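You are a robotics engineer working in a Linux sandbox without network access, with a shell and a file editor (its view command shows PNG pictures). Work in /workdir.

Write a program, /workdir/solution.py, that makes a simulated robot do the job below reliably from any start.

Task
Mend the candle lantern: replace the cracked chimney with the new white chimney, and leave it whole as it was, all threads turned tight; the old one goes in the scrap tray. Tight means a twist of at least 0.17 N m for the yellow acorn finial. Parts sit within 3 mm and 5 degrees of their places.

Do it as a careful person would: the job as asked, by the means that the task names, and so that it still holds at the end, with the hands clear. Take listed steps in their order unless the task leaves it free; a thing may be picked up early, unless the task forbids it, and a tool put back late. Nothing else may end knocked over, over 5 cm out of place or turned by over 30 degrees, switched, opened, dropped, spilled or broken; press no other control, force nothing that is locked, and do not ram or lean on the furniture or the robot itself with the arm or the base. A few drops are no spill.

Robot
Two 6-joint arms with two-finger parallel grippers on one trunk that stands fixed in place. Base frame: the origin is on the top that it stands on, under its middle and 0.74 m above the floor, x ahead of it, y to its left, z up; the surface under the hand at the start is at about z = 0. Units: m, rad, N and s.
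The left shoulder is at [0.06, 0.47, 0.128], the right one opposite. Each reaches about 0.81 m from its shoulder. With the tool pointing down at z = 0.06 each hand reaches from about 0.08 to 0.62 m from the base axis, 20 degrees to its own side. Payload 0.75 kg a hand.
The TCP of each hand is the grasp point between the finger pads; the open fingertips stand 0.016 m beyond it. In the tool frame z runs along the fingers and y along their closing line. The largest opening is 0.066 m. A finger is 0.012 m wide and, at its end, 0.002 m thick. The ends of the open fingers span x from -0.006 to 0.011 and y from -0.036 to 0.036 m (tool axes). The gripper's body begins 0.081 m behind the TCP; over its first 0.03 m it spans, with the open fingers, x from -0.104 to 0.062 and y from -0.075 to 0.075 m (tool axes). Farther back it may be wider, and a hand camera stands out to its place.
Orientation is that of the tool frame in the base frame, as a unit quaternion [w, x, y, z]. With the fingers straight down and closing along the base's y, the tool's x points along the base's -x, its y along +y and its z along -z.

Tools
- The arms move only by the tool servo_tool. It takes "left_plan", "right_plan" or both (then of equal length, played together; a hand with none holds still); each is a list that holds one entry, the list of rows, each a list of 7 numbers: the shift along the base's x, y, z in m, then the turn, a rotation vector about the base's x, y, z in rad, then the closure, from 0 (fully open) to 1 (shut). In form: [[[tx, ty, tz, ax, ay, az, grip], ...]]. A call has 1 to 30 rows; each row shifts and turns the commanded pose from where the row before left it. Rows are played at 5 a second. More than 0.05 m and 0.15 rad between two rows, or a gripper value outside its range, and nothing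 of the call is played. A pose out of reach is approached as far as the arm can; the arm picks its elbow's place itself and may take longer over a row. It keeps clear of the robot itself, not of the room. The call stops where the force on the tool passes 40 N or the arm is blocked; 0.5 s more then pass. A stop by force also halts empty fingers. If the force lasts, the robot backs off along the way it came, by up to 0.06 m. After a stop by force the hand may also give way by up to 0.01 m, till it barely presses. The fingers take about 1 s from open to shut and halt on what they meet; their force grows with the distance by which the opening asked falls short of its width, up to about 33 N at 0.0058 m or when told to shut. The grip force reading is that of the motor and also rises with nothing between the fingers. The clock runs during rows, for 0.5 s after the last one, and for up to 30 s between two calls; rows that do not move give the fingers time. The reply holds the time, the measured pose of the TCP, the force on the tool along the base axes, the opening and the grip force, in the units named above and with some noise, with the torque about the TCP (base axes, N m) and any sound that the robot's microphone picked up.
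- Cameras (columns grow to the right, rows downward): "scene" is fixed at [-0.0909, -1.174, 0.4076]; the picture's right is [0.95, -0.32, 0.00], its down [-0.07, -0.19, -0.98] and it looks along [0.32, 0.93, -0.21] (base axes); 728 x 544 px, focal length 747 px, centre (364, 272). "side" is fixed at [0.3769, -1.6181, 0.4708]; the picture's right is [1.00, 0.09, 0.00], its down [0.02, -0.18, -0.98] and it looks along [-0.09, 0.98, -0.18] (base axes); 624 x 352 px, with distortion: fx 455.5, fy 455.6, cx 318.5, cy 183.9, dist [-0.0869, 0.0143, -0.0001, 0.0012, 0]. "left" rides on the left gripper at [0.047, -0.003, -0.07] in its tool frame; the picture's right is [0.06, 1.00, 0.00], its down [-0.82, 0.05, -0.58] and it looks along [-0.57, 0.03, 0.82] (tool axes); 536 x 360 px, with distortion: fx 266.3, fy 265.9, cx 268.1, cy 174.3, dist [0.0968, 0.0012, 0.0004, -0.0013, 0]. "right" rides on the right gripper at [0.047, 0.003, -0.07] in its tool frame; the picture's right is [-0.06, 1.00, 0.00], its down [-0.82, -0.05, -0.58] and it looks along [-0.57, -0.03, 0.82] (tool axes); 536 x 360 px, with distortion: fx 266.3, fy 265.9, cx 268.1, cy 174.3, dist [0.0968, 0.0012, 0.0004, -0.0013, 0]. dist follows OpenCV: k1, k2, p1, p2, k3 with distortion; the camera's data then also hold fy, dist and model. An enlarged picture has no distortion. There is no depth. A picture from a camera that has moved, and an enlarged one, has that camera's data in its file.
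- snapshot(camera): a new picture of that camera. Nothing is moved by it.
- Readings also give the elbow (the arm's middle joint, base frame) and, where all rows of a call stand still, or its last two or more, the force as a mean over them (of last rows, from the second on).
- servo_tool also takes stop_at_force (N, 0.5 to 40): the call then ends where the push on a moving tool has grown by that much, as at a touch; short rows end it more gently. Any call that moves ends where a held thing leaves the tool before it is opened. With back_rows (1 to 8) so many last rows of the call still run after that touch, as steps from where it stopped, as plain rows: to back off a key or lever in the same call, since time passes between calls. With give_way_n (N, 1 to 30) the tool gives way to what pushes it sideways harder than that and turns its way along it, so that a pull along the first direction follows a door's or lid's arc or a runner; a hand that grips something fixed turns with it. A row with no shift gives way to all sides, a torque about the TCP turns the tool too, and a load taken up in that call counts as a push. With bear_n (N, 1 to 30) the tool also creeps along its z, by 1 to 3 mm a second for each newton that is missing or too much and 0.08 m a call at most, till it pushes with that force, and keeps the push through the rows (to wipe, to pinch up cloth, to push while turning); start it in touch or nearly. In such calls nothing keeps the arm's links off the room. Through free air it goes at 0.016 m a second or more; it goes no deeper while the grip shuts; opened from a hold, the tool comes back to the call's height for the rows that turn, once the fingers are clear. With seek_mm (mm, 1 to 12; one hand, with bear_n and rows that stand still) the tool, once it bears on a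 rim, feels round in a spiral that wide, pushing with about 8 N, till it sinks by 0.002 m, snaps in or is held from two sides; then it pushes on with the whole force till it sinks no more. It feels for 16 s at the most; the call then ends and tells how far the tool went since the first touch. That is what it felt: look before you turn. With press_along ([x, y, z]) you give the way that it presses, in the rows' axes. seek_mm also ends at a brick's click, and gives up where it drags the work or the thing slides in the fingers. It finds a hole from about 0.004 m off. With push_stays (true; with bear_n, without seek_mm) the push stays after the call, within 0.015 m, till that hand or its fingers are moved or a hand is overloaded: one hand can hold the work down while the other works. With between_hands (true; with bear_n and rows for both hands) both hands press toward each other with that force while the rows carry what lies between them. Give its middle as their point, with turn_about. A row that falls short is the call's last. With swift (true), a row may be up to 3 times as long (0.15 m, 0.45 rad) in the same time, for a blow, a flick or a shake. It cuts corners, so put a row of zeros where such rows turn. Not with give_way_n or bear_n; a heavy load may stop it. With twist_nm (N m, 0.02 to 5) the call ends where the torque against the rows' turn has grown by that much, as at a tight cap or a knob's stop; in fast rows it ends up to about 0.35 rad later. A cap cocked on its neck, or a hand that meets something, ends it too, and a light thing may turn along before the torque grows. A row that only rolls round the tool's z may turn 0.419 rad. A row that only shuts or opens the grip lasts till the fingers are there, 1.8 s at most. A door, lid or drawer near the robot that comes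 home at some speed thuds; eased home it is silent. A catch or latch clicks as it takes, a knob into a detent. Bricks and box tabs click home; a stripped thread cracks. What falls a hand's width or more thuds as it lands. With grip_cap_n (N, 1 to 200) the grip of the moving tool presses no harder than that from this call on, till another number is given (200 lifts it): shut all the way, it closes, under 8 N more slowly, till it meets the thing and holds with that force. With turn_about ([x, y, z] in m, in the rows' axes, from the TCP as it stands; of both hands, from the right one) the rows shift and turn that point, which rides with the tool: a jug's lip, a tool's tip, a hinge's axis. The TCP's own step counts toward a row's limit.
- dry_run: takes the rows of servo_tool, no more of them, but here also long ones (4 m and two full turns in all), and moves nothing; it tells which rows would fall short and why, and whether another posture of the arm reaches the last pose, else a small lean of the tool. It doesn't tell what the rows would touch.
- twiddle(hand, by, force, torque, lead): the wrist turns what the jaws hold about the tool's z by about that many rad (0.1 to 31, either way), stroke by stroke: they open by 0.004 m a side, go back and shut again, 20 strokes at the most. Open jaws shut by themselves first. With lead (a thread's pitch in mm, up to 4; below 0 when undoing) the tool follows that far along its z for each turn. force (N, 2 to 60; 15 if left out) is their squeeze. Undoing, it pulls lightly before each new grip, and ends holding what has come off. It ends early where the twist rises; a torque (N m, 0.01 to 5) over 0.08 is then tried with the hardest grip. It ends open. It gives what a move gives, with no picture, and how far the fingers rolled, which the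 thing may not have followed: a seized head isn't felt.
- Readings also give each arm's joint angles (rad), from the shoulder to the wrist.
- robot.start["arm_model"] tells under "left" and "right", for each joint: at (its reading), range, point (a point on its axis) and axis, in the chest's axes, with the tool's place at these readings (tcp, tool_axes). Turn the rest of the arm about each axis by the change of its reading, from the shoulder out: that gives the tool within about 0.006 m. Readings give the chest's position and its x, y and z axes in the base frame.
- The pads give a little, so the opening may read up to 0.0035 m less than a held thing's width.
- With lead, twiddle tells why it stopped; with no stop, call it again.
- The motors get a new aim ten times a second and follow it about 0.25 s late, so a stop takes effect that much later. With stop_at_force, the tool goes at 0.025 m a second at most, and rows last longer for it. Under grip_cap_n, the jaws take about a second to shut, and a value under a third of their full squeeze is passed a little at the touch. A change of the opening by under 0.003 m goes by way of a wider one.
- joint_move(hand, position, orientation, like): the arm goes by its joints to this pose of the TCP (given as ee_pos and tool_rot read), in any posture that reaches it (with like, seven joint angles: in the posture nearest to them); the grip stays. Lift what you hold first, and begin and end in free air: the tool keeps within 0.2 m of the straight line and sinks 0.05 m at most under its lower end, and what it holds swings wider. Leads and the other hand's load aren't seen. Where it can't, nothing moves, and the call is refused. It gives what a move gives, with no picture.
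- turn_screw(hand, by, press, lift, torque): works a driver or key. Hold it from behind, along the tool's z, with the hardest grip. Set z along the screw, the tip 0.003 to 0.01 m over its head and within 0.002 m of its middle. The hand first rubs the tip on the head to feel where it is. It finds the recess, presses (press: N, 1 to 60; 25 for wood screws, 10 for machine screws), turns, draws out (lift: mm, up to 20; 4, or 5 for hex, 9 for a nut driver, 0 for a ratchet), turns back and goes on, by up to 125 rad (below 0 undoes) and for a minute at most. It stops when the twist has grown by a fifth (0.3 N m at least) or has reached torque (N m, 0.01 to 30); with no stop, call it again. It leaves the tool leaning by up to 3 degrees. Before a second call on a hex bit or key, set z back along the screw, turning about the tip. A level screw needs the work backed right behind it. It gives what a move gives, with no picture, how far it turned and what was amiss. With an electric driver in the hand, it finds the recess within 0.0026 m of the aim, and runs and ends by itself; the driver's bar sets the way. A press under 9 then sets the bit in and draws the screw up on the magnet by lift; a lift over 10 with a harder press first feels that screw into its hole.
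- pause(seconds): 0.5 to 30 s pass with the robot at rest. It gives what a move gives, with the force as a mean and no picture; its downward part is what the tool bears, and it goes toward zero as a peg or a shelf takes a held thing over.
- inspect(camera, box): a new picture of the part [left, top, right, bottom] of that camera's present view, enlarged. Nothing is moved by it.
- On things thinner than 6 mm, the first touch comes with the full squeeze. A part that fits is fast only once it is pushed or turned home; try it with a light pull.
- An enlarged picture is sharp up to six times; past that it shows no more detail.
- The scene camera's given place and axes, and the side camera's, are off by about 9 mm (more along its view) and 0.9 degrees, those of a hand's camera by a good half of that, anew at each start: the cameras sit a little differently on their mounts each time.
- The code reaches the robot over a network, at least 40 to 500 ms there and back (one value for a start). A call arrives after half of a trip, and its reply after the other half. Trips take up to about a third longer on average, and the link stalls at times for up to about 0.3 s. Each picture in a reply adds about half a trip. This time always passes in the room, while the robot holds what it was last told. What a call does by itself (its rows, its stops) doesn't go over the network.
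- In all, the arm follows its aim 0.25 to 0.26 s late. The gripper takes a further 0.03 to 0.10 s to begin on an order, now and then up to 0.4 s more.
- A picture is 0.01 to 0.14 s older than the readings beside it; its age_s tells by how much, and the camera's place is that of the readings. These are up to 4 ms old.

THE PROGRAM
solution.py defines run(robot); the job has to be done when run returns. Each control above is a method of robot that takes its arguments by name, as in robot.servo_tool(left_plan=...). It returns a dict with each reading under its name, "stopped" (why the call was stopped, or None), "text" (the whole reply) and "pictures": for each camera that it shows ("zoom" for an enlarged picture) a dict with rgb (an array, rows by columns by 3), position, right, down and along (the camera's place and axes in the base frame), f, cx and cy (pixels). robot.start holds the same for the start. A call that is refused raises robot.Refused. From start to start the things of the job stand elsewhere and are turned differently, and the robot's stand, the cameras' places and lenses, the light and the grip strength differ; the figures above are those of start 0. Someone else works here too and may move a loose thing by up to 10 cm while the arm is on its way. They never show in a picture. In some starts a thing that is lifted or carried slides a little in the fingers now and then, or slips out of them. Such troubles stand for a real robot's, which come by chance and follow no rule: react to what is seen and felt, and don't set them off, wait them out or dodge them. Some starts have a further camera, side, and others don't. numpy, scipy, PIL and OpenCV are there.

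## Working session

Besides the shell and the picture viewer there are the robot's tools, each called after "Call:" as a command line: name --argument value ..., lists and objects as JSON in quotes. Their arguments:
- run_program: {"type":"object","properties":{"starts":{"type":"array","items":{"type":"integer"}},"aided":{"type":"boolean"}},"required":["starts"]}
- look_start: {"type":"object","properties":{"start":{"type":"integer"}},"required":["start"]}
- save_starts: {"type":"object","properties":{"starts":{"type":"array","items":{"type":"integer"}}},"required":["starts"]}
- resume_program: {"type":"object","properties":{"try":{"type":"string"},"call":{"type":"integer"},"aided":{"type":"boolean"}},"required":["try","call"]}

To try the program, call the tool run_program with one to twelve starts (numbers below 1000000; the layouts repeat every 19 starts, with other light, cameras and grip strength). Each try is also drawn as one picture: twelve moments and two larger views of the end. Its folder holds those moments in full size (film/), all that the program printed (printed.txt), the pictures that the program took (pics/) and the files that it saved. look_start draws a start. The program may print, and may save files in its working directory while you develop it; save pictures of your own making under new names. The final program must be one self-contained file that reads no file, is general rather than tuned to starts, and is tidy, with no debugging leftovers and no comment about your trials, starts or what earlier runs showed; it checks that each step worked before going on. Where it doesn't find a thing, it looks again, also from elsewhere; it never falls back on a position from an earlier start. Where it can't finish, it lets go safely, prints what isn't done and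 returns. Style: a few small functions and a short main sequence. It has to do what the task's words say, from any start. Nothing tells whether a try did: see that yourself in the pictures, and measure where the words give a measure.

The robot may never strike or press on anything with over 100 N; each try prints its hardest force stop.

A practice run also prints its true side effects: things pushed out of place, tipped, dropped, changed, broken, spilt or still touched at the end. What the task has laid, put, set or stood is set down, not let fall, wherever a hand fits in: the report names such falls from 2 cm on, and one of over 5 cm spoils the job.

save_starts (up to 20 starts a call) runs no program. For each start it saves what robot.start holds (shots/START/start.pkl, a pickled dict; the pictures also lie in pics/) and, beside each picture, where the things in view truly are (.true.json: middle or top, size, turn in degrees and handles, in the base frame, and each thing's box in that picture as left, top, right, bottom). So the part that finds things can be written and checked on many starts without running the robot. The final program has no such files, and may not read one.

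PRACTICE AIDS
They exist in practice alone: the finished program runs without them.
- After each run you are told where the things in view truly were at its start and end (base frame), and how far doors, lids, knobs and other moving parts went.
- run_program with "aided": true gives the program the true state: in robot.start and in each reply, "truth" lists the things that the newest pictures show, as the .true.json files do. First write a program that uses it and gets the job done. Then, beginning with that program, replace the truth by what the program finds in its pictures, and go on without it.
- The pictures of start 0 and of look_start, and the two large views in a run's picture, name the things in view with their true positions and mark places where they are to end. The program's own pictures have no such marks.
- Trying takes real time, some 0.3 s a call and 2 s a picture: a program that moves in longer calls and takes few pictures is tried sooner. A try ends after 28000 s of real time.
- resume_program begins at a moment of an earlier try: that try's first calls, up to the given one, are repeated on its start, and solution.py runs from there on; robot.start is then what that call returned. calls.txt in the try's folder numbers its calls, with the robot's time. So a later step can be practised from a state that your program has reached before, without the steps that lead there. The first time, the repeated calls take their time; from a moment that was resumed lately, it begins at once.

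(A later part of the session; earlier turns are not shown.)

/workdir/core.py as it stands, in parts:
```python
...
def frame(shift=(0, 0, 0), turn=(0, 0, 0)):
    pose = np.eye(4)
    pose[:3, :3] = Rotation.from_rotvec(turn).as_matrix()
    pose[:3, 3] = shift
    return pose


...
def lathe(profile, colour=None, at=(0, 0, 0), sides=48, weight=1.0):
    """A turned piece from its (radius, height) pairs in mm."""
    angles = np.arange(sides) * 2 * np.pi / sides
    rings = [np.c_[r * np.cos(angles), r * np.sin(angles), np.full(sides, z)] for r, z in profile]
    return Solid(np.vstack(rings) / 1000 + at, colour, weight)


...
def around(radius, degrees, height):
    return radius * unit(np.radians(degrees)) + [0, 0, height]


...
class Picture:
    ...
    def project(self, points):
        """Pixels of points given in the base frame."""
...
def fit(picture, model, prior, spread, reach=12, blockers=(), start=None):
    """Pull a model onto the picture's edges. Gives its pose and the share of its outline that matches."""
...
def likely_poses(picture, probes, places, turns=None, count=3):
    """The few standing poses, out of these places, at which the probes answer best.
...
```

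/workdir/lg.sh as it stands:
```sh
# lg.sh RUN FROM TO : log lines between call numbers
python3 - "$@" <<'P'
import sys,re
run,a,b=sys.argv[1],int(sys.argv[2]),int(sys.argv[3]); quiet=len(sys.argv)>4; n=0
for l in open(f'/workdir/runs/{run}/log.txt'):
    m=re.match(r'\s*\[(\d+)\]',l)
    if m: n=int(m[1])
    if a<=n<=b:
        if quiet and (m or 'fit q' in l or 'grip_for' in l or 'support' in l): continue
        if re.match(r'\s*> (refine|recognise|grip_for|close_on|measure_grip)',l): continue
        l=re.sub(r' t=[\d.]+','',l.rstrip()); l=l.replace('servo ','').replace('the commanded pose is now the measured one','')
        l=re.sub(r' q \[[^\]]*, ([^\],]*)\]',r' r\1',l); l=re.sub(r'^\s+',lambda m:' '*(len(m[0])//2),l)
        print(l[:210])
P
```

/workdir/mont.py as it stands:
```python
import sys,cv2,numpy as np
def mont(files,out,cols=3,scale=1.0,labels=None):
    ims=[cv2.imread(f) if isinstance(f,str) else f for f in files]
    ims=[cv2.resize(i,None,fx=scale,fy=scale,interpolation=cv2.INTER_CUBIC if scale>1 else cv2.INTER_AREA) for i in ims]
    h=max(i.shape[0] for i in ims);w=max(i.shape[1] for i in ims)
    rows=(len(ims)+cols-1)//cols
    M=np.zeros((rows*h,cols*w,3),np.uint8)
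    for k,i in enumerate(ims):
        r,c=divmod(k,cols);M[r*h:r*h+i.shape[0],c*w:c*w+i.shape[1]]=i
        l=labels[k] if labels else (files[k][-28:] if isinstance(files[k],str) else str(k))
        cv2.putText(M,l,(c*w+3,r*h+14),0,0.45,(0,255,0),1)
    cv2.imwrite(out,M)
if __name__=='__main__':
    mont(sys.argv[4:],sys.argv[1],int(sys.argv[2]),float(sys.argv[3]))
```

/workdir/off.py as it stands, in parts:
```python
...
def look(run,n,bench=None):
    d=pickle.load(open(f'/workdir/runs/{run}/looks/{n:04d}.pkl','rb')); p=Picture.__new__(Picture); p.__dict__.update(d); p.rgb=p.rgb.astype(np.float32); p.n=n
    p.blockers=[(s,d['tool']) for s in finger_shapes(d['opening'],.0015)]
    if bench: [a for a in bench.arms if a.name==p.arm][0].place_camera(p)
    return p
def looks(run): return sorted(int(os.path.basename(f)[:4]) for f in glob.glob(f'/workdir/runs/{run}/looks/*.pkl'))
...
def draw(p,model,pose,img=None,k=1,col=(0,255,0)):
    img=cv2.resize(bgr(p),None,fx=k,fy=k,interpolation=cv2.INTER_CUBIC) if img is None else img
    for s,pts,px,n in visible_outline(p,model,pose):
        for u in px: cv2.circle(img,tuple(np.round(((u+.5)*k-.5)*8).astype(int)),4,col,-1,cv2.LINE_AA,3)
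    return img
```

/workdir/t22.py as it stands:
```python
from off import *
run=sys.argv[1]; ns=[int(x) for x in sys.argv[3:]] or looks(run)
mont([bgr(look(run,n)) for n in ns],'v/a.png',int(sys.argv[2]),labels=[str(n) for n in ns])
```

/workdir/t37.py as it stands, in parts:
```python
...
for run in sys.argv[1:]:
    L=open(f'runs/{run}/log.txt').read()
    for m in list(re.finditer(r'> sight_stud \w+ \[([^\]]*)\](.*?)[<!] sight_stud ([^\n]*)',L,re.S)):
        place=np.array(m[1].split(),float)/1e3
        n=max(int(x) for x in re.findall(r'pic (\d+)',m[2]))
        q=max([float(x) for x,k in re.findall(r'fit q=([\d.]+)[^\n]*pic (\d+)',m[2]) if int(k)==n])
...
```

View /workdir/v/a.png

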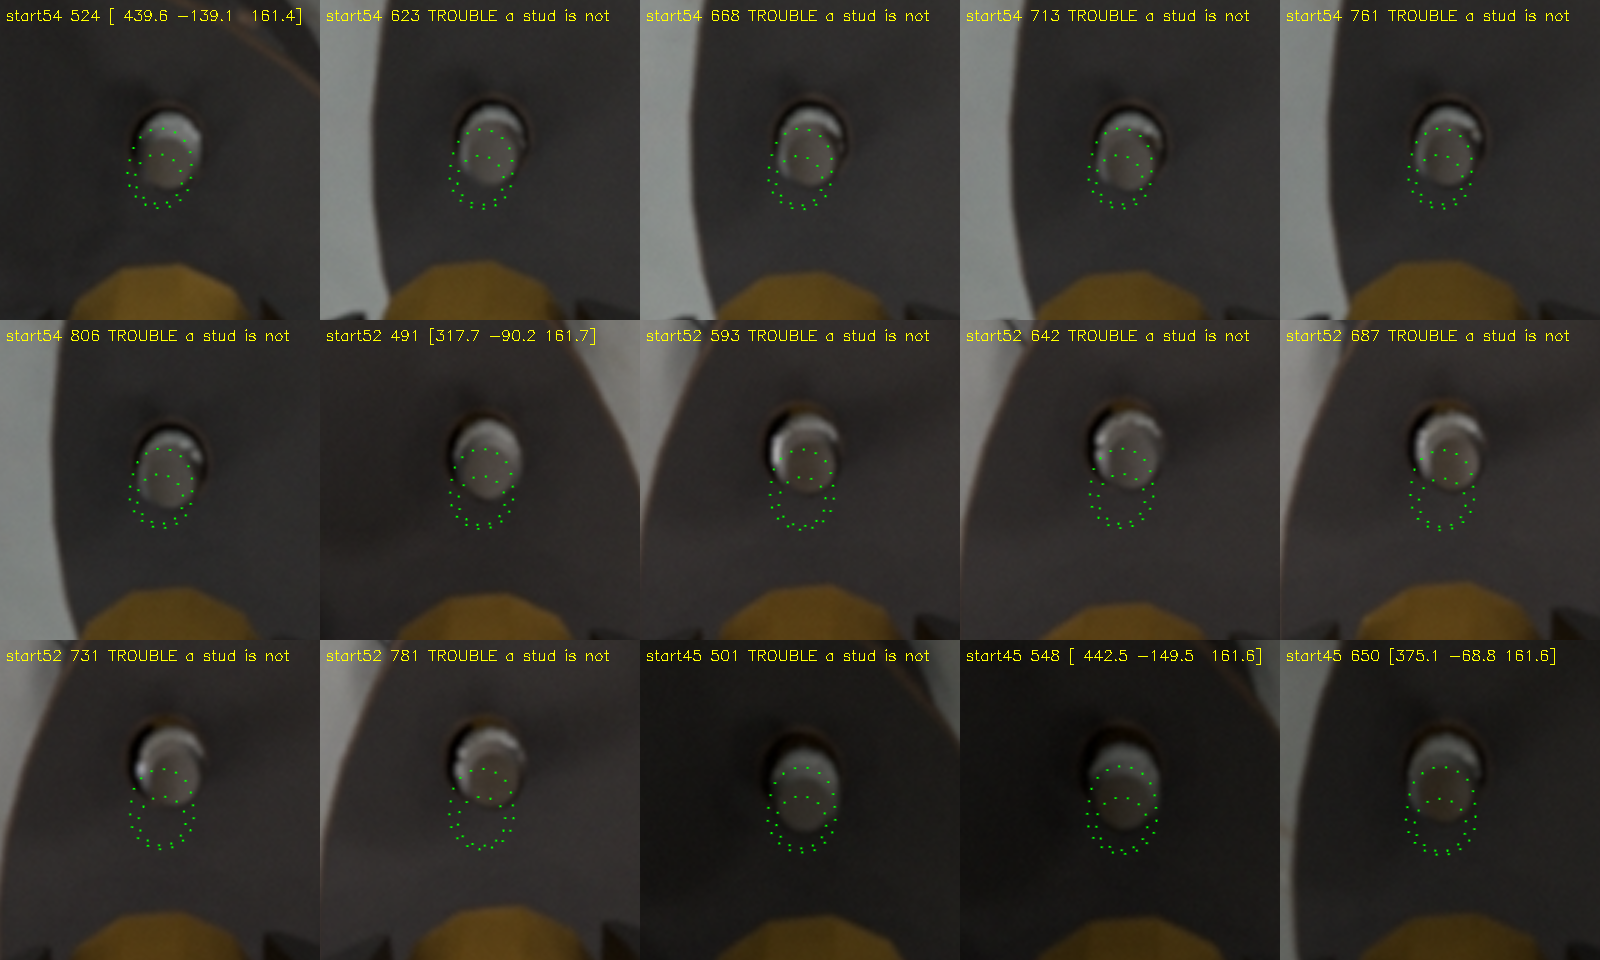

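```bash
cd /workdir && cat > t38.py <<'E'
exec(open('off.py').read())
import re
def cases():
    out=[]
    for d in sorted(glob.glob('runs/03*_start*'))+sorted(glob.glob('runs/029_start*'))+sorted(glob.glob('runs/04*_start*')):
        run=d[5:]
        if not os.path.exists(d+'/log.txt'): continue
        L=open(d+'/log.txt').read()
        for m in list(re.finditer(r'> sight_stud \w+ (?:finial )?\[([^\]]*)\](.*?)[<!] sight_stud ([^\n]*)',L,re.S)):
            place=np.array(m[1].split(),float)/1e3
            n=max(int(x) for x in re.findall(r'pic (\d+)',m[2]))
            if 'TROUBLE' in m[3]:
                ns=[k for k in looks(run) if k>=n]; n=ns[1] if len(ns)>1 and ns[1]==n+1 else n
            res=None if 'TROUBLE' in m[3] else np.array(re.findall(r'[-\d.]+',m[3])[:3],float)/1e3
            out.append((run,n,place,res))
    return out
def crop(p,model,pose,text,k=4,w=100):
    im=draw(p,model,pose,k=k); u=(p.project(pose[:3,3]+[0,0,.004])*k).astype(int); im=cv2.copyMakeBorder(im,400,400,400,400,0)[u[1]+400-w:u[1]+400+w,u[0]+400-w:u[0]+400+w].copy()
    g=im.copy(); im=np.clip(im*(230/np.percentile(im[...,2],99.5)),0,255).astype(np.uint8)
    for i,t in enumerate(text): cv2.putText(im,t,(2,12+13*i),0,.4,(0,255,255),1)
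    return im
def sheet(ims,c=8):
    while len(ims)%c: ims.append(ims[0]*0)
    cv2.imwrite('v/a.png',np.vstack([np.hstack(ims[i:i+c]) for i in range(0,len(ims),c)]))
if __name__=='__main__':
    M=[lathe([(4,0),(4,7),(2.9,9)],'light',sides=24)]
    ims=[]
    for run,n,place,res in cases():
        p=look(run,n); steps=np.arange(-2,3)*0.003
        f=sorted([fit(p,M,frame(place),[0.004,0.004,0.0005,0.003,0.003,0.001],5,start=frame(place+[x,y,0])) for x in steps for y in steps],key=lambda f:-f[1])
        pose,q=f[0]; second=max([g[1] for g in f if norm(g[0][:3,3]-pose[:3,3])>.0008],default=0)
        print(run,n,'%.2f %.2f'%(q,second),((pose[:2,3]-place[:2])*1e3).round(1),None if res is None else ((pose[:2,3]-res[:2])*1e3).round(1))
        ims.append(crop(p,M,pose,[f'{run[:3]}_{run[9:]} {n} q{q:.2f}']))
    sheet(ims[:56])
E
python3 t38.py
```

```text
030_start15 159 0.82 0.47 [ 1.4 -1.9] [ 0.1 -0.1]
030_start15 364 0.69 0.31 [ 0.9 -2. ] [-0.  -0.1]
030_start8 165 0.71 0.24 [ 1.4 -1.4] [ 0.1 -0.4]
032_start0 479 0.67 0.42 [ 1.9 -0.9] [-0. -0.]
032_start0 579 0.95 0.45 [ 1.7 -2. ] [-0.  -0.1]
032_start0 672 0.74 0.42 [ 1.9 -2.2] [-0.1 -0.2]
032_start15 445 0.88 0.53 [ 0.8 -1.4] [ 0.1 -0.3]
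032_start15 544 0.88 0.41 [-0.4 -2.4] [-0.  -0.3]
032_start15 559 0.88 0.47 [ 0.2 -0.2] [-0.2 -0.1]
032_start15 659 0.89 0.28 [-1.5  3.3] [-0.1 -0.1]
032_start8 483 0.71 0.53 [ 0.9 -0.6] [ 0.1 -0.1]
032_start8 588 0.94 0.35 [ 0.7 -0.6] [-0.2 -0.1]
032_start8 687 0.82 0.35 [1.2 1.7] [0.2 0.2]
033_start3 500 0.89 0.50 [-0.2 -0.9] [-0. -0.]
033_start3 605 0.89 0.44 [-0.8 -1.7] [-0. -0.]
033_start3 705 0.88 0.50 [0.  1.3] [0.1 0.2]
033_start3 718 0.75 0.38 [0.  0.3] [0.  0.3]
033_start39 517 0.76 0.24 [ 1.3 -1.9] [ 0.2 -0.4]
033_start39 617 1.00 0.41 [ 1.  -1.1] [-0.  -0.1]
033_start39 631 0.94 0.41 [-0.1 -0.3] [ 0.1 -0. ]
033_start39 730 0.94 0.25 [ 0.9 -1.8] [-0.   0.2]
033_start39 744 1.00 0.24 [0.  0.4] [ 0.  -0.2]
033_start40 511 0.88 0.65 [1.2 0.3] [ 0.  -0.3]
033_start40 608 0.88 0.47 [-0.1 -1.6] [-0.2 -0.3]
033_start40 705 0.78 0.67 [1.3 1.5] [-0.4 -0.3]
033_start45 501 0.65 0.26 [2.5 0.6] None
033_start45 548 0.60 0.25 [2.3 0.7] [-0.  0.]
033_start45 650 0.65 0.25 [3.  1.5] [0. 0.]
033_start47 543 0.94 0.28 [ 2. -1.] [-0.  0.]
033_start47 639 0.83 0.50 [ 0.  -0.7] [-0.1 -0. ]
033_start47 740 0.83 0.50 [1.5 1.5] [ 0. -0.]
033_start50 475 0.82 0.41 [ 1.1 -0.2] [0.4 0.3]
033_start50 580 0.65 0.47 [2.2 0.6] [0.3 0.6]
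033_start50 681 0.65 0.53 [ 1.2 -0.4] [ 0. -0.]
033_start52 491 0.67 0.28 [3.  1.5] [-0.  0.]
033_start52 593 0.63 0.33 [3.1 3.3] None
033_start52 642 0.72 0.22 [3.5 3. ] None
033_start52 687 0.63 0.47 [3.9 3.4] None
033_start52 731 0.68 0.32 [3.9 3.2] None
033_start52 781 0.63 0.11 [4.1 3.6] None
033_start54 524 0.61 0.61 [ 2.8 -0. ] [0.8 0.3]
033_start54 623 0.67 0.39 [3.2 0.9] None
033_start54 668 0.61 0.56 [2.6 0.2] None
033_start54 713 0.61 0.28 [2.1 0. ] None
033_start54 761 0.61 0.33 [2.5 0.5] None
033_start54 806 0.61 0.33 [2.3 0.1] None
029_start15 135 0.82 0.35 [ 1.2 -2.1] [ 0.  -0.1]
029_start15 147 0.00 0.00 [0. 0.] None
029_start4 140 0.67 0.50 [1.8 1.9] [-0.1 -0.1]
029_start4 379 0.67 0.28 [1.4 2.9] None
029_start4 430 0.61 0.28 [1.7 3.1] None
029_start4 474 0.61 0.28 [1.7 3.1] None
029_start4 521 0.61 0.28 [1.9 3.2] None
029_start4 569 0.67 0.28 [1.4 3.1] None
```

View /workdir/v/a.png

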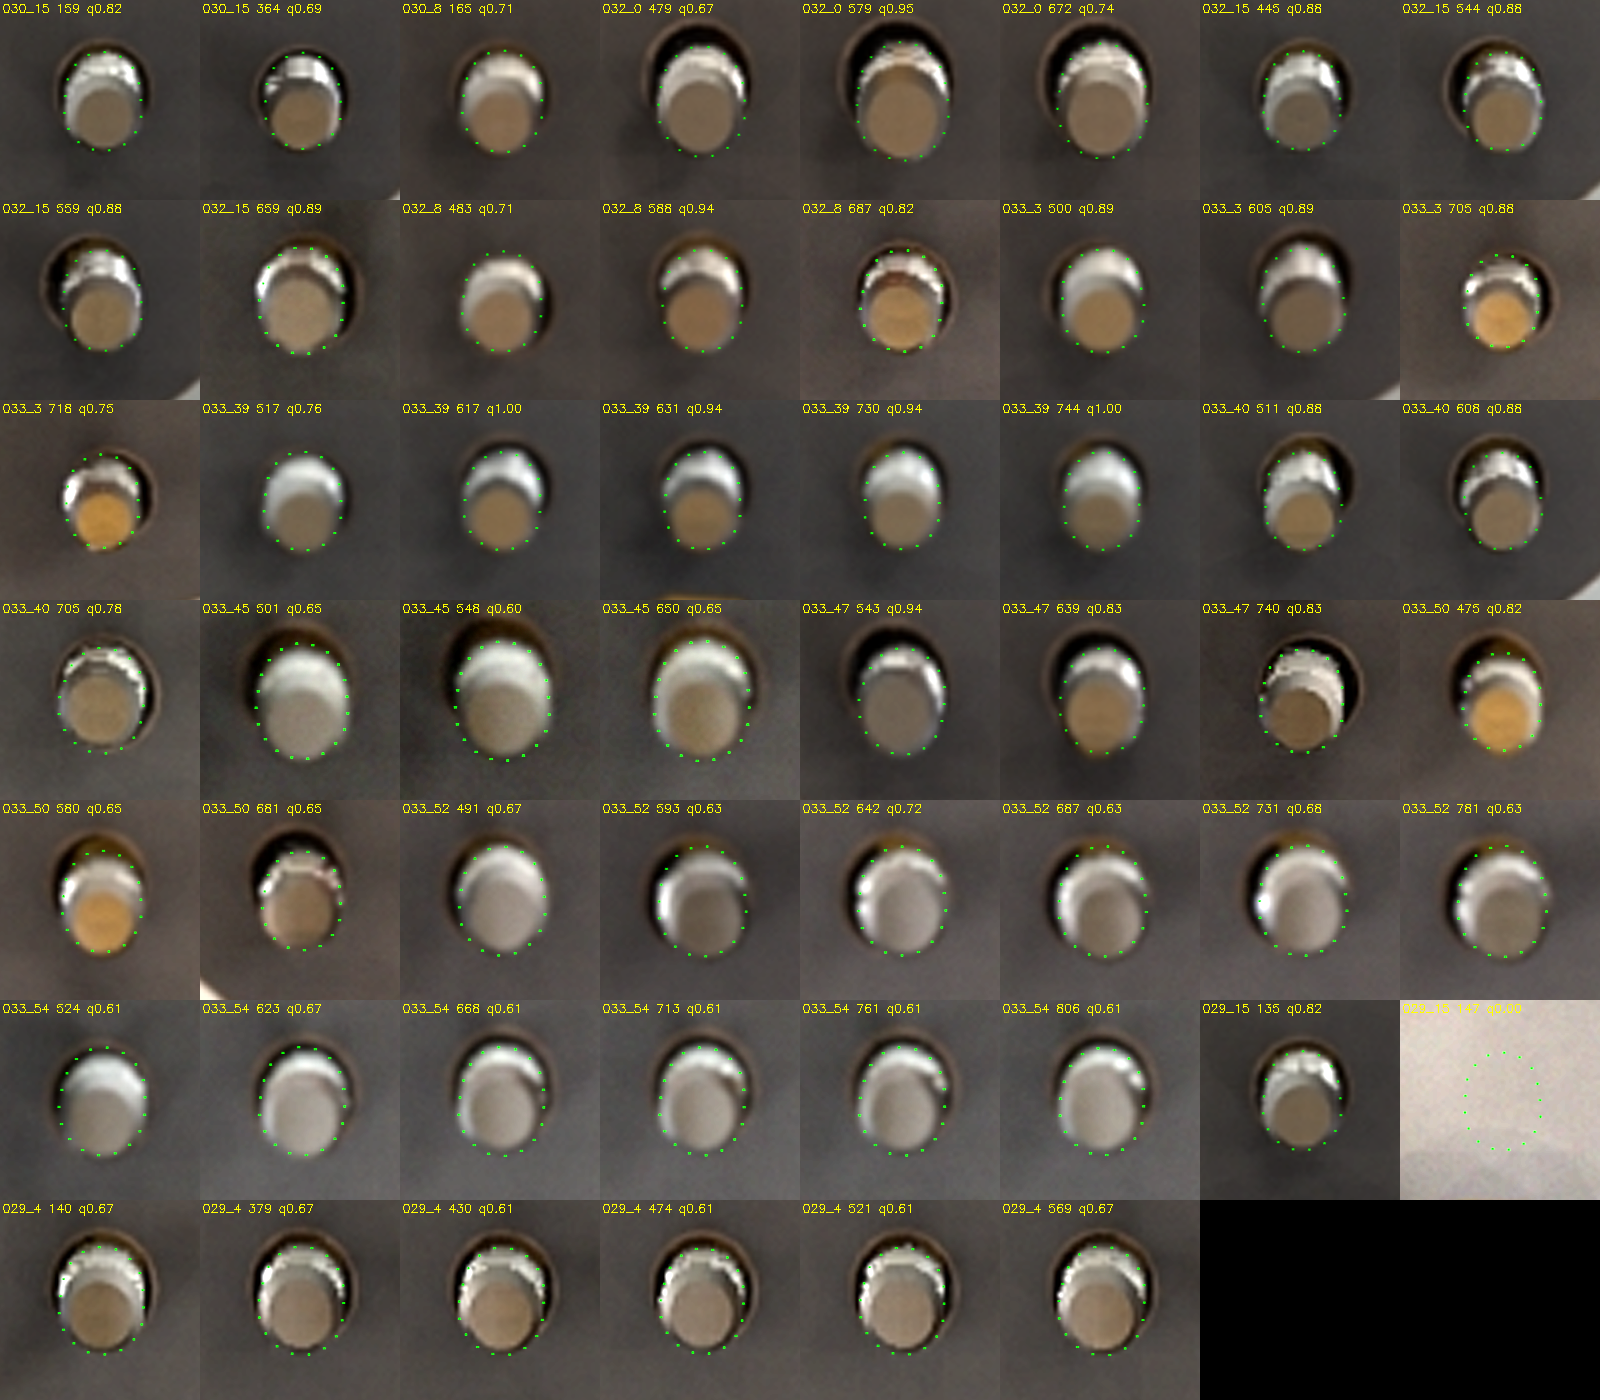

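```bash
cd /workdir && cat > t39.py <<'E'
exec(open('t38.py').read().split("if __name__")[0])
C=[(run,n,place,res,look(run,n)) for run,n,place,res in cases()]
PROBES=[('light',around(2,a,z),around(6.5,a,z2)) for a in range(0,360,30) for z,z2 in ((6,4),)]
def best(p,place):
    steps=np.arange(-20,21)*0.0005
    places=place+np.stack(np.meshgrid(steps,steps,0),-1).reshape(-1,3)
    return likely_poses(p,PROBES,places,count=1)
for r in (4,3.8,3.7,3.6,3.5):
    M=[lathe([(r,0),(r,7.5),(2.9,9)],'light',sides=24)]
    Q=[];D=[];ims=[]
    for run,n,place,res,p in C:
        g=best(p,place)
        if not g: print('none',run,n); continue
        pose,q=fit(p,M,g[0],[0.002,0.002,0.0005,0.003,0.003,0.001],5)
        Q.append(q); D.append((pose-g[0])[:2,3]*1e3)
        ims.append(crop(p,M,pose,[f'{run[:3]}_{run[9:]} {n} q{q:.2f}']))
    print(r,np.percentile(Q,[0,10,50]),np.abs(D).max(0))
    if r==3.7: sheet(ims)
E
python3 t39.py
```

```text
none 029_start15 147
4 [0.2   0.256 0.611] [1.533 1.5  ]
none 029_start15 147
3.8 [0.222 0.541 0.778] [1.657 1.789]
none 029_start15 147
3.7 [0.25  0.651 0.812] [1.6   1.831]
none 029_start15 147
3.6 [0.25 0.6  0.75] [1.457 1.745]
none 029_start15 147
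3.5 [0.267 0.506 0.667] [1.447 1.616]
```

```bash
cd /workdir && sh lg.sh 033_start45 640 690
```

```text
    [641] r  p [0.3356, -0.1783, 0.2681] r-0.04 F [4.5, 6.1, 1.8] Tz -0.02 w 0.0232 32.7
    [642] joint r  p [0.3353, -0.1786, 0.268] r-0.04 F [6.6, 6.6, 2.5] Tz 0.0 w 0.0232 33.1
    fit q=0.71 p[ 384.6 -131.     0.1] tilt[0.3 0.2] yaw-108.3 pic 643
   < recognise True p[ 384.6 -131.     0.1] tilt[0.3 0.2] yaw-108.3 TRUE [0.379, -0.131] z0.0 tilt0 yaw-109.0
    [644] r  p [0.3636, -0.0741, 0.265] r-0.058 F [-6.9, -11.1, -7.8] Tz 0.02 w 0.0232 32.7
    [645] joint r  p [0.3636, -0.0741, 0.2651] r-0.058 F [-7.6, -9.5, -6.3] Tz -0.01 w 0.0232 32.7
    [646] r  p [0.3651, -0.073, 0.2065] r-0.058 F [5.8, 8.2, 2.8] Tz 0.05 w 0.0232 32.5
    [647] r  p [0.3651, -0.0738, 0.2055] r-2.944 F [0.3, -0.7, -2.6] Tz 0.03 w 0.0232 32.9
  > sight_stud right [372.1 -70.3 161.6] 3.8077 n=647
    [648] r  p [0.3544, -0.0819, 0.2019] r-2.937 F [8.9, 12.0, 3.8] Tz 0.04 w 0.0232 33.1
   settle True 1 [-0.6  0.2  1.9  4.5 -0.4  5.2]
    fit q=0.85 p[358.6 -81.8 203.1] tilt[ 0.2 -0.5] yaw60.1 pic 649
    fit q=0.85 p[358.6 -81.7 203. ] tilt[ 0.2 -0.5] yaw60.1 pic 649
    fit q=0.87 p[358.7 -81.7 203.1] tilt[ 0.3 -0.4] yaw60.1 pic 649
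   < measure_grip -0.0003 held p[358.5 -81.6 181.1] tilt[ 0.3 -0.4] yaw60.1 intool p[  1.   -0.  -21.3] tilt[0.2 0.5] yaw-157.8 TRUE [0.352, -0.082] z0.18 tilt1 yaw55.0
    fit q=0.70 p[375.1 -68.8 161.6] tilt[-0.  0.] yaw-0.0 pic 650
    fit q=0.73 p[375.1 -68.8 161.6] tilt[-0.  0.] yaw-0.0 pic 650
    fit q=0.52 p[375.5 -68.4 161.6] tilt[0. 0.] yaw-0.0 pic 650
  < sight_stud [375.1 -68.8 161.6]
  > lower right p[375.1 -68.8 161.6] tilt[0. 0.] yaw60.4 0.0140 n=650
    [651] r  p [0.3684, -0.0689, 0.199] r-2.95 F [-9.1, -9.8, -5.2] Tz 0.01 w 0.0232 33.1
    [652] r  p [0.3705, -0.0691, 0.1974] r-2.953 F [-6.7, -8.5, -3.6] Tz 0.03 w 0.0232 32.9
   settle True 2 [ 0.   0.5 -0.9 -2.3 -0.6 -1.6]
    [653] r  p [0.3714, -0.0678, 0.1949] r-2.953 F [5.1, 5.0, 2.7] Tz 0.02 w 0.0232 32.9
     support 1.4 z 174.0
    [654] r  p [0.3717, -0.0677, 0.1897] r-2.953 F [7.3, 9.9, 5.7] Tz -0.02 w 0.0232 32.9
     support 3.9 z 168.8
    [655] r  p [0.3717, -0.0678, 0.1897] r-2.953 F [8.0, 9.7, 8.8] Tz 0.0 w 0.0232 33.6
     support 6.9 z 168.9
    [656] r  p [0.3724, -0.0673, 0.1892] r-2.953 F [5.4, 6.1, 14.5] Tz 0.03 w 0.0232 32.4
     support 13.1 z 168.4
  < lower 0.0068
    [657] r {'twist_nm': 0.1} p [0.3693, -0.0662, 0.1882] r0.93 F [4.7, 6.5, 4.0] Tz 0.02 w 0.0187 33.1 STOP stopped in row 11 (right hand): the force on the tool passed its limit at 40 N (the readings are from
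    [658] joint r  p [0.3693, -0.0662, 0.1882] r0.927 F [-3.7, -6.8, -3.6] Tz 0.0 w 0.0187 33.1
    [659] r  p [0.3694, -0.0662, 0.1883] r0.927 F [-4.2, -5.9, -2.0] Tz 0.03 w 0.0187 33.2
    [660] r  p [0.3695, -0.0662, 0.1884] r0.927 F [0.5, 0.9, 0.1] Tz 0.01 w 0.0356 0.0
 ! start_thread TROUBLE the finial slipped from the right hand
! screw_on TROUBLE the finial slipped from the right hand
> clear_hands  n=660
    [661] r  p [0.3697, -0.0656, 0.2267] r0.923 F [-8.0, -10.7, -7.0] Tz 0.02 w 0.0356 0.1
    [662] r  p [0.3706, -0.0642, 0.2616] r0.93 F [-0.7, -0.1, -3.5] Tz -0.03 w 0.0356 0.1
> screw_on  finial n=662
 > go_to_finial  finial n=662
  > locate  right lantern n=662
    [663] r  p [0.3707, -0.0638, 0.2627] r0.93 F [8.8, 12.4, 6.5] Tz 0.02 w 0.0658 0.0
    [664] r  p [0.3383, -0.1763, 0.2656] r-0.051 F [5.6, 6.8, 3.3] Tz 0.02 w 0.0658 0.0
    [665] joint r  p [0.3383, -0.1764, 0.2656] r-0.051 F [5.1, 7.4, 2.6] Tz 0.04 w 0.0658 0.0
    fit q=0.04 p[ 382.8 -130.6   -0. ] tilt[0. 0.] yaw-108.6 pic 666
    fit q=0.05 p[ 394.6 -132.7    0.5] tilt[-0. -0.] yaw-108.8 pic 666
    fit q=0.07 p[ 396.7 -130.3   -0.6] tilt[-0. -0.] yaw-128.7 pic 666
    fit q=0.04 p[ 395.  -130.3   -0.1] tilt[-0.   0.1] yaw-88.2 pic 666
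    fit q=0.13 p[ 398.8 -134.4    0.8] tilt[ 0.1 -0. ] yaw-144.1 pic 666
    fit q=0.06 p[ 393.9 -132.     0.5] tilt[-0.  0.] yaw-67.6 pic 666
    fit q=0.50 p[ 416.3 -125.7   -0.1] tilt[0.4 0. ] yaw-109.2 pic 666
    fit q=0.53 p[ 416.4 -125.8   -0.1] tilt[0.4 0. ] yaw-128.1 pic 666
    fit q=0.50 p[ 416.4 -125.8   -0.2] tilt[0.4 0. ] yaw-88.3 pic 666
    fit q=0.55 p[ 416.4 -125.8   -0.1] tilt[0.4 0. ] yaw-148.5 pic 666
    fit q=0.51 p[ 416.3 -125.8   -0.1] tilt[0.4 0. ] yaw-67.9 pic 666
    fit q=0.07 p[ 415.5 -153.1   -0.3] tilt[-0.  0.] yaw-105.4 pic 666
    fit q=0.03 p[ 418.4 -158.4   -1.1] tilt[0. 0.] yaw-128.3 pic 666
    fit q=0.06 p[ 417.3 -153.4   -0.6] tilt[-0.1 -0. ] yaw-86.8 pic 666
    fit q=0.04 p[ 419.1 -157.2   -0.2] tilt[ 0. -0.] yaw-149.5 pic 666
    fit q=0.03 p[ 416.8 -155.8   -0.6] tilt[-0. -0.] yaw-66.5 pic 666
   < recognise True p[ 416.4 -125.8   -0.1] tilt[0.4 0. ] yaw-148.5 TRUE [0.411, -0.125] z0.0 tilt0 yaw-162.0
  < grip_for p[ 0.  0. 22.] tilt[-0. -0.] yaw14.4
  > approach right finial p[ 0.  0. 22.] tilt[-0. -0.] yaw14.4 n=666
    [667] r  p [0.441, -0.0709, 0.2616] r-0.044 F [-7.4, -7.9, -5.3] Tz -0.03 w 0.0658 0.0
    [668] joint r  p [0.4411, -0.0708, 0.2617] r-0.044 F [-6.9, -7.2, -5.9] Tz 0.02 w 0.0658 0.0
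    [669] r  p [0.4389, -0.0719, 0.2189] r-0.052 F [-1.2, -1.1, 0.4] Tz -0.03 w 0.0658 0.0
    fit q=0.07 p[445.3 -70.8 165.5] tilt[-0. -0.] yaw-148.5 pic 670
    fit q=0.07 p[445.3 -70.8 165.5] tilt[-0.  0.] yaw-148.5 pic 670
   ! refine TROUBLE the finial is not where it was
  ! approach TROUBLE the finial is not where it was
 ! go_to_finial TROUBLE the finial is not where it was
! screw_on TROUBLE the finial is not where it was
> clear_hands  n=670
    [671] r  p [0.4394, -0.0702, 0.2602] r-0.052 F [6.6, 7.2, 2.5] Tz 0.04 w 0.0658 0.0
> screw_on  finial n=671
 > go_to_finial  finial n=671
  > locate  right lantern n=671
    [672] r  p [0.3688, -0.1687, 0.2664] r-0.047 F [7.7, 8.4, 3.8] Tz 0.02 w 0.0658 0.0
    [673] joint r  p [0.3687, -0.1688, 0.2665] r-0.047 F [7.0, 8.1, 3.1] Tz 0.07 w 0.0658 0.0
    fit q=0.54 p[ 416.6 -126.1    0.1] tilt[0.4 0.1] yaw-148.7 pic 674
    fit q=0.54 p[ 416.6 -126.1    0.1] tilt[0.4 0.1] yaw-149.1 pic 674
    fit q=0.74 p[ 416.7 -126.2    0.1] tilt[0.3 0.1] yaw-162.7 pic 674
    fit q=0.50 p[ 416.6 -126.1    0.1] tilt[0.4 0.1] yaw-128.6 pic 674
    fit q=0.54 p[ 416.6 -126.1    0.1] tilt[0.4 0.1] yaw169.5 pic 674
    fit q=0.50 p[ 416.6 -126.1    0.1] tilt[0.4 0.1] yaw-107.7 pic 674
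    fit q=0.08 p[ 414.3 -109.1   -0.3] tilt[-0.  0.] yaw-148.0 pic 674
    fit q=0.07 p[ 414.4 -109.2   -0.8] tilt[-0.  0.] yaw-168.7 pic 674
    fit q=0.06 p[ 414.2 -109.2   -0.2] tilt[0. 0.] yaw-128.4 pic 674
    fit q=0.07 p[ 414.2 -109.2   -0.5] tilt[0. 0.] yaw170.6 pic 674
    fit q=0.08 p[ 414.1 -108.5   -0.5] tilt[0. 0.] yaw-106.8 pic 674
    fit q=0.04 p[ 442.4 -134.9   -0.2] tilt[-0.   0.1] yaw-148.8 pic 674
    fit q=0.04 p[ 439.8 -135.8   -0.9] tilt[0.  0.1] yaw-168.3 pic 674
    fit q=0.03 p[ 440.4 -133.3   -0. ] tilt[-0. -0.] yaw-128.2 pic 674
    fit q=0.06 p[ 442.2 -137.1   -0.5] tilt[0. 0.] yaw171.7 pic 674
    fit q=0.04 p[ 443.2 -137.2   -0.5] tilt[-0. -0.] yaw-108.5 pic 674
   < recognise True p[ 416.7 -126.2    0.1] tilt[0.3 0.1] yaw-162.7 TRUE [0.411, -0.125] z0.0 tilt0 yaw-162.0
  < grip_for p[ 0.  0. 22.] tilt[-0. -0.] yaw27.0
  > approach right finial p[ 0.  0. 22.] tilt[-0. -0.] yaw27.0 n=674
    [675] r  p [0.4539, -0.0802, 0.2641] r-0.059 F [-4.4, -3.8, -1.9] Tz 0.01 w 0.0658 0.0
    [676] joint r  p [0.4539, -0.0802, 0.2641] r-0.059 F [-3.3, -4.0, -2.0] Tz 0.03 w 0.0658 0.2
    [677] r  p [0.4506, -0.0812, 0.2133] r-0.047 F [-9.8, -9.9, -6.1] Tz 0.01 w 0.0658 0.0
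    fit q=0.00 p[458.7 -80.6 164.1] tilt[0. 0.] yaw-162.7 pic 678
    fit q=0.00 p[458.7 -80.6 164.1] tilt[0. 0.] yaw-162.7 pic 678
   ! refine TROUBLE the finial is not where it was
  ! approach TROUBLE the finial is not where it was
 ! go_to_finial TROUBLE the finial is not where it was
! screw_on TROUBLE the finial is not where it was
> clear_hands  n=678
    [679] r  p [0.4515, -0.0803, 0.2619] r-0.045 F [12.0, 12.9, 6.8] Tz -0.05 w 0.0658 0.1
> screw_on  finial n=679
 > go_to_finial  finial n=679
  > locate  right lantern n=679
    [680] r  p [0.3694, -0.1682, 0.2667] r-0.049 F [7.9, 9.1, 4.2] Tz 0.0 w 0.0658 0.0
    [681] joint r  p [0.3693, -0.1683, 0.2668] r-0.049 F [7.9, 7.5, 4.9] Tz -0.02 w 0.0658 0.1
    fit q=0.72 p[ 416.4 -126.2    0.1] tilt[0.4 0.1] yaw-162.7 pic 682
   < recognise True p[ 416.4 -126.2    0.1] tilt[0.4 0.1] yaw-162.7 TRUE [0.411, -0.125] z0.0 tilt0 yaw-162.0
  < grip_for p[ 0.  0. 22.] tilt[-0. -0.] yaw27.0
  > approach right finial p[ 0.  0. 22.] tilt[-0. -0.] yaw27.0 n=682
    [683] r  p [0.4528, -0.0816, 0.2634] r-0.047 F [-8.9, -8.8, -5.7] Tz -0.05 w 0.0658 0.0
    [684] joint r  p [0.4528, -0.0799, 0.2643] r-0.047 F [-9.5, -9.8, -7.5] Tz 0.0 w 0.0658 0.0
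    [685] r  p [0.4523, -0.08, 0.2133] r-0.052 F [-11.0, -10.4, -6.1] Tz -0.05 w 0.0658 0.1
    fit q=0.00 p[458.4 -80.7 162.6] tilt[0. 0.] yaw-162.7 pic 686
    fit q=0.00 p[458.4 -80.7 162.6] tilt[-0. -0.] yaw-162.7 pic 686
   ! refine TROUBLE the finial is not where it was
  ! approach TROUBLE the finial is not where it was
 ! go_to_finial TROUBLE the finial is not where it was
! screw_on TROUBLE the finial is not where it was
> clear_hands  n=686
    [687] r  p [0.4533, -0.0792, 0.2595] r-0.051 F [6.4, 6.9, 2.2] Tz 0.05 w 0.0658 0.0
> screw_on  finial n=687
 > go_to_finial  finial n=687
  > locate  right lantern n=687
    [688] r  p [0.3691, -0.1671, 0.2683] r-0.047 F [6.8, 7.6, 4.4] Tz 0.0 w 0.0658 0.0
    [689] joint r  p [0.3678, -0.1685, 0.2679] r-0.047 F [8.8, 8.8, 4.8] Tz -0.05 w 0.0658 0.0
    fit q=0.72 p[ 416.2 -126.4   -0. ] tilt[0.4 0.2] yaw-162.7 pic 690
   < recognise True p[ 416.2 -126.4   -0. ] tilt[0.4 0.2] yaw-162.7 TRUE [0.411, -0.125] z0.0 tilt0 yaw-162.0
  < grip_for p[ 0.  0. 22.] tilt[-0. -0.] yaw27.0
  > approach right finial p[ 0.  0. 22.] tilt[-0. -0.] yaw27.0 n=690
```

```bash
cd /workdir && sed -n 650,662p runs/033_start45/calls.txt | cut -c1-600; awk '$1>=643 && $1<=680' runs/033_start45/truth.txt | cut -c1-700; cat runs/033_start45/printed.txt | tail -20; python3 t22.py 033_start45 3 649 650 666 670 674 678
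```

```text
650 1219.5 s snapshot
651 1223.2 s servo_tool
652 1224.7 s servo_tool
653 1226.2 s servo_tool
654 1227.7 s servo_tool
655 1229.2 s servo_tool
656 1230.7 s servo_tool
657 1235.8 s servo_tool
658 1236.7 s joint_move
659 1237.8 s servo_tool
660 1238.8 s servo_tool
661 1241.3 s servo_tool
662 1243.4 s servo_tool
643 1206.3 [('black candle lantern', [0.379, -0.131, 0.084], 0, -109.0), ('white chimney', [0.38, -0.131, 0.086], 0, -20.0), ('round lantern roof', [0.38, -0.131, 0.189], 0, -109.0), ('yellow acorn finial', [0.438, -0.151, 0.175], 0, 26.0), ('yellow acorn finial', [0.334, -0.177, 0.262], 1, -117.0), ('yellow acorn finial', [0.173, 0.054, 0.016], 0, -85.0), ('cracked chimney', [0.325, -0.389, 0.066], 0, -133.0), ('black dowel leg', [0.301, 0.464, 0.048], 0, -90.0), ('black dowel leg', [0.301, 0.516, 0.048], 0, -90.0), ('black dowel leg', [0.249, 0.464, 0.048], 0, -90.0), ('black dowel leg', [0.249, 0.516, 0.048], 0, -90.0), ('woolly sheep body', [0.405, 0.495, 0.03], 0, -90.0), ('red drilled 
649 1218.9 [('black candle lantern', [0.379, -0.131, 0.084], 0, -109.0), ('white chimney', [0.38, -0.131, 0.086], 0, -20.0), ('round lantern roof', [0.38, -0.131, 0.189], 0, -109.0), ('yellow acorn finial', [0.438, -0.151, 0.175], 0, 26.0), ('yellow acorn finial', [0.352, -0.082, 0.196], 1, 55.0), ('yellow acorn finial', [0.173, 0.054, 0.016], 0, -85.0), ('cracked chimney', [0.325, -0.389, 0.066], 0, -133.0), ('black dowel leg', [0.301, 0.464, 0.048], 0, -90.0), ('wooden crow', [0.35, 0.124, 0.041], 0, -90.0), ('black dowel leg', [0.301, 0.516, 0.048], 0, -90.0), ('black dowel leg', [0.249, 0.464, 0.048], 0, -90.0), ('black dowel leg', [0.249, 0.516, 0.048], 0, -90.0), ('black sheep head', [
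650 1218.9 [('black candle lantern', [0.379, -0.131, 0.084], 0, -109.0), ('white chimney', [0.38, -0.131, 0.086], 0, -20.0), ('round lantern roof', [0.38, -0.131, 0.189], 0, -109.0), ('yellow acorn finial', [0.438, -0.151, 0.175], 0, 26.0), ('yellow acorn finial', [0.352, -0.082, 0.196], 1, 55.0), ('yellow acorn finial', [0.173, 0.054, 0.016], 0, -85.0), ('cracked chimney', [0.325, -0.389, 0.066], 0, -133.0), ('black dowel leg', [0.301, 0.464, 0.048], 0, -90.0), ('wooden crow', [0.35, 0.124, 0.041], 0, -90.0), ('black dowel leg', [0.301, 0.516, 0.048], 0, -90.0), ('black dowel leg', [0.249, 0.464, 0.048], 0, -90.0), ('black dowel leg', [0.249, 0.516, 0.048], 0, -90.0), ('black sheep head', [
666 1250.9 [('black candle lantern', [0.411, -0.125, 0.084], 0, -162.0), ('white chimney', [0.412, -0.125, 0.086], 0, -67.0), ('round lantern roof', [0.412, -0.125, 0.189], 0, -162.0), ('yellow acorn finial', [0.43, -0.184, 0.176], 0, -4.0), ('yellow acorn finial', [0.395, -0.092, 0.173], 90, -69.0), ('yellow acorn finial', [0.173, 0.054, 0.016], 0, -85.0), ('cracked chimney', [0.325, -0.389, 0.066], 0, -133.0), ('black dowel leg', [0.301, 0.464, 0.048], 0, -90.0), ('black dowel leg', [0.301, 0.516, 0.048], 0, -90.0), ('black dowel leg', [0.249, 0.464, 0.048], 0, -90.0), ('black dowel leg', [0.249, 0.516, 0.048], 0, -90.0), ('woolly sheep body', [0.405, 0.495, 0.03], 0, -90.0), ('red drilled
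670 1263.1 [('black candle lantern', [0.411, -0.125, 0.084], 0, -162.0), ('white chimney', [0.412, -0.125, 0.086], 0, -67.0), ('round lantern roof', [0.412, -0.125, 0.189], 0, -162.0), ('yellow acorn finial', [0.43, -0.184, 0.176], 0, -4.0), ('yellow acorn finial', [0.395, -0.092, 0.173], 90, -69.0), ('yellow acorn finial', [0.173, 0.054, 0.016], 0, -85.0), ('cracked chimney', [0.325, -0.389, 0.066], 0, -133.0), ('black dowel leg', [0.301, 0.464, 0.048], 0, -90.0), ('leaflet', [0.618, -0.216, 0.133], 0, -90.0), ('black dowel leg', [0.301, 0.516, 0.048], 0, -90.0), ('black dowel leg', [0.249, 0.464, 0.048], 0, -90.0), ('black dowel leg', [0.249, 0.516, 0.048], 0, -90.0), ('wooden crow', [0.35
674 1269.8 [('black candle lantern', [0.411, -0.125, 0.084], 0, -162.0), ('white chimney', [0.412, -0.125, 0.086], 0, -67.0), ('round lantern roof', [0.412, -0.125, 0.189], 0, -162.0), ('yellow acorn finial', [0.43, -0.184, 0.176], 0, -4.0), ('yellow acorn finial', [0.395, -0.092, 0.173], 90, -69.0), ('yellow acorn finial', [0.173, 0.054, 0.016], 0, -85.0), ('cracked chimney', [0.325, -0.389, 0.066], 0, -133.0), ('black dowel leg', [0.301, 0.464, 0.048], 0, -90.0), ('black dowel leg', [0.301, 0.516, 0.048], 0, -90.0), ('black dowel leg', [0.249, 0.464, 0.048], 0, -90.0), ('black dowel leg', [0.249, 0.516, 0.048], 0, -90.0), ('woolly sheep body', [0.405, 0.495, 0.03], 0, -90.0), ('leaflet', [
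678 1282.2 [('black candle lantern', [0.411, -0.125, 0.084], 0, -162.0), ('white chimney', [0.412, -0.125, 0.086], 0, -67.0), ('round lantern roof', [0.412, -0.125, 0.189], 0, -162.0), ('yellow acorn finial', [0.43, -0.184, 0.176], 0, -4.0), ('yellow acorn finial', [0.395, -0.092, 0.173], 90, -69.0), ('yellow acorn finial', [0.173, 0.054, 0.016], 0, -85.0), ('cracked chimney', [0.325, -0.389, 0.066], 0, -133.0), ('leaflet', [0.618, -0.216, 0.133], 0, -90.0), ('black dowel leg', [0.301, 0.464, 0.048], 0, -90.0), ('black dowel leg', [0.301, 0.516, 0.048], 0, -90.0), ('black dowel leg', [0.249, 0.464, 0.048], 0, -90.0), ('black dowel leg', [0.249, 0.516, 0.048], 0, -90.0), ('wooden crow', [0.35
screw_on: a stud is not to be seen
screw_on: the finial slipped from the right hand
screw_on: the finial is not where it was
screw_on: the finial is not where it was
screw_on: the finial is not where it was
screw_on: the finial is not where it was
line 901, in approach
    refine(arm, thing)
    ~~~~~~^^^^^^^^^^^^
  File "solution.py", line 1307, in g
    try: r=f(*a,**k)
           ~^^^^^^^^
  File "solution.py", line 862, in refine
    raise Trouble(f'the {thing.name} is not where it was')
<run_path>.Trouble: the finial is not where it was
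```

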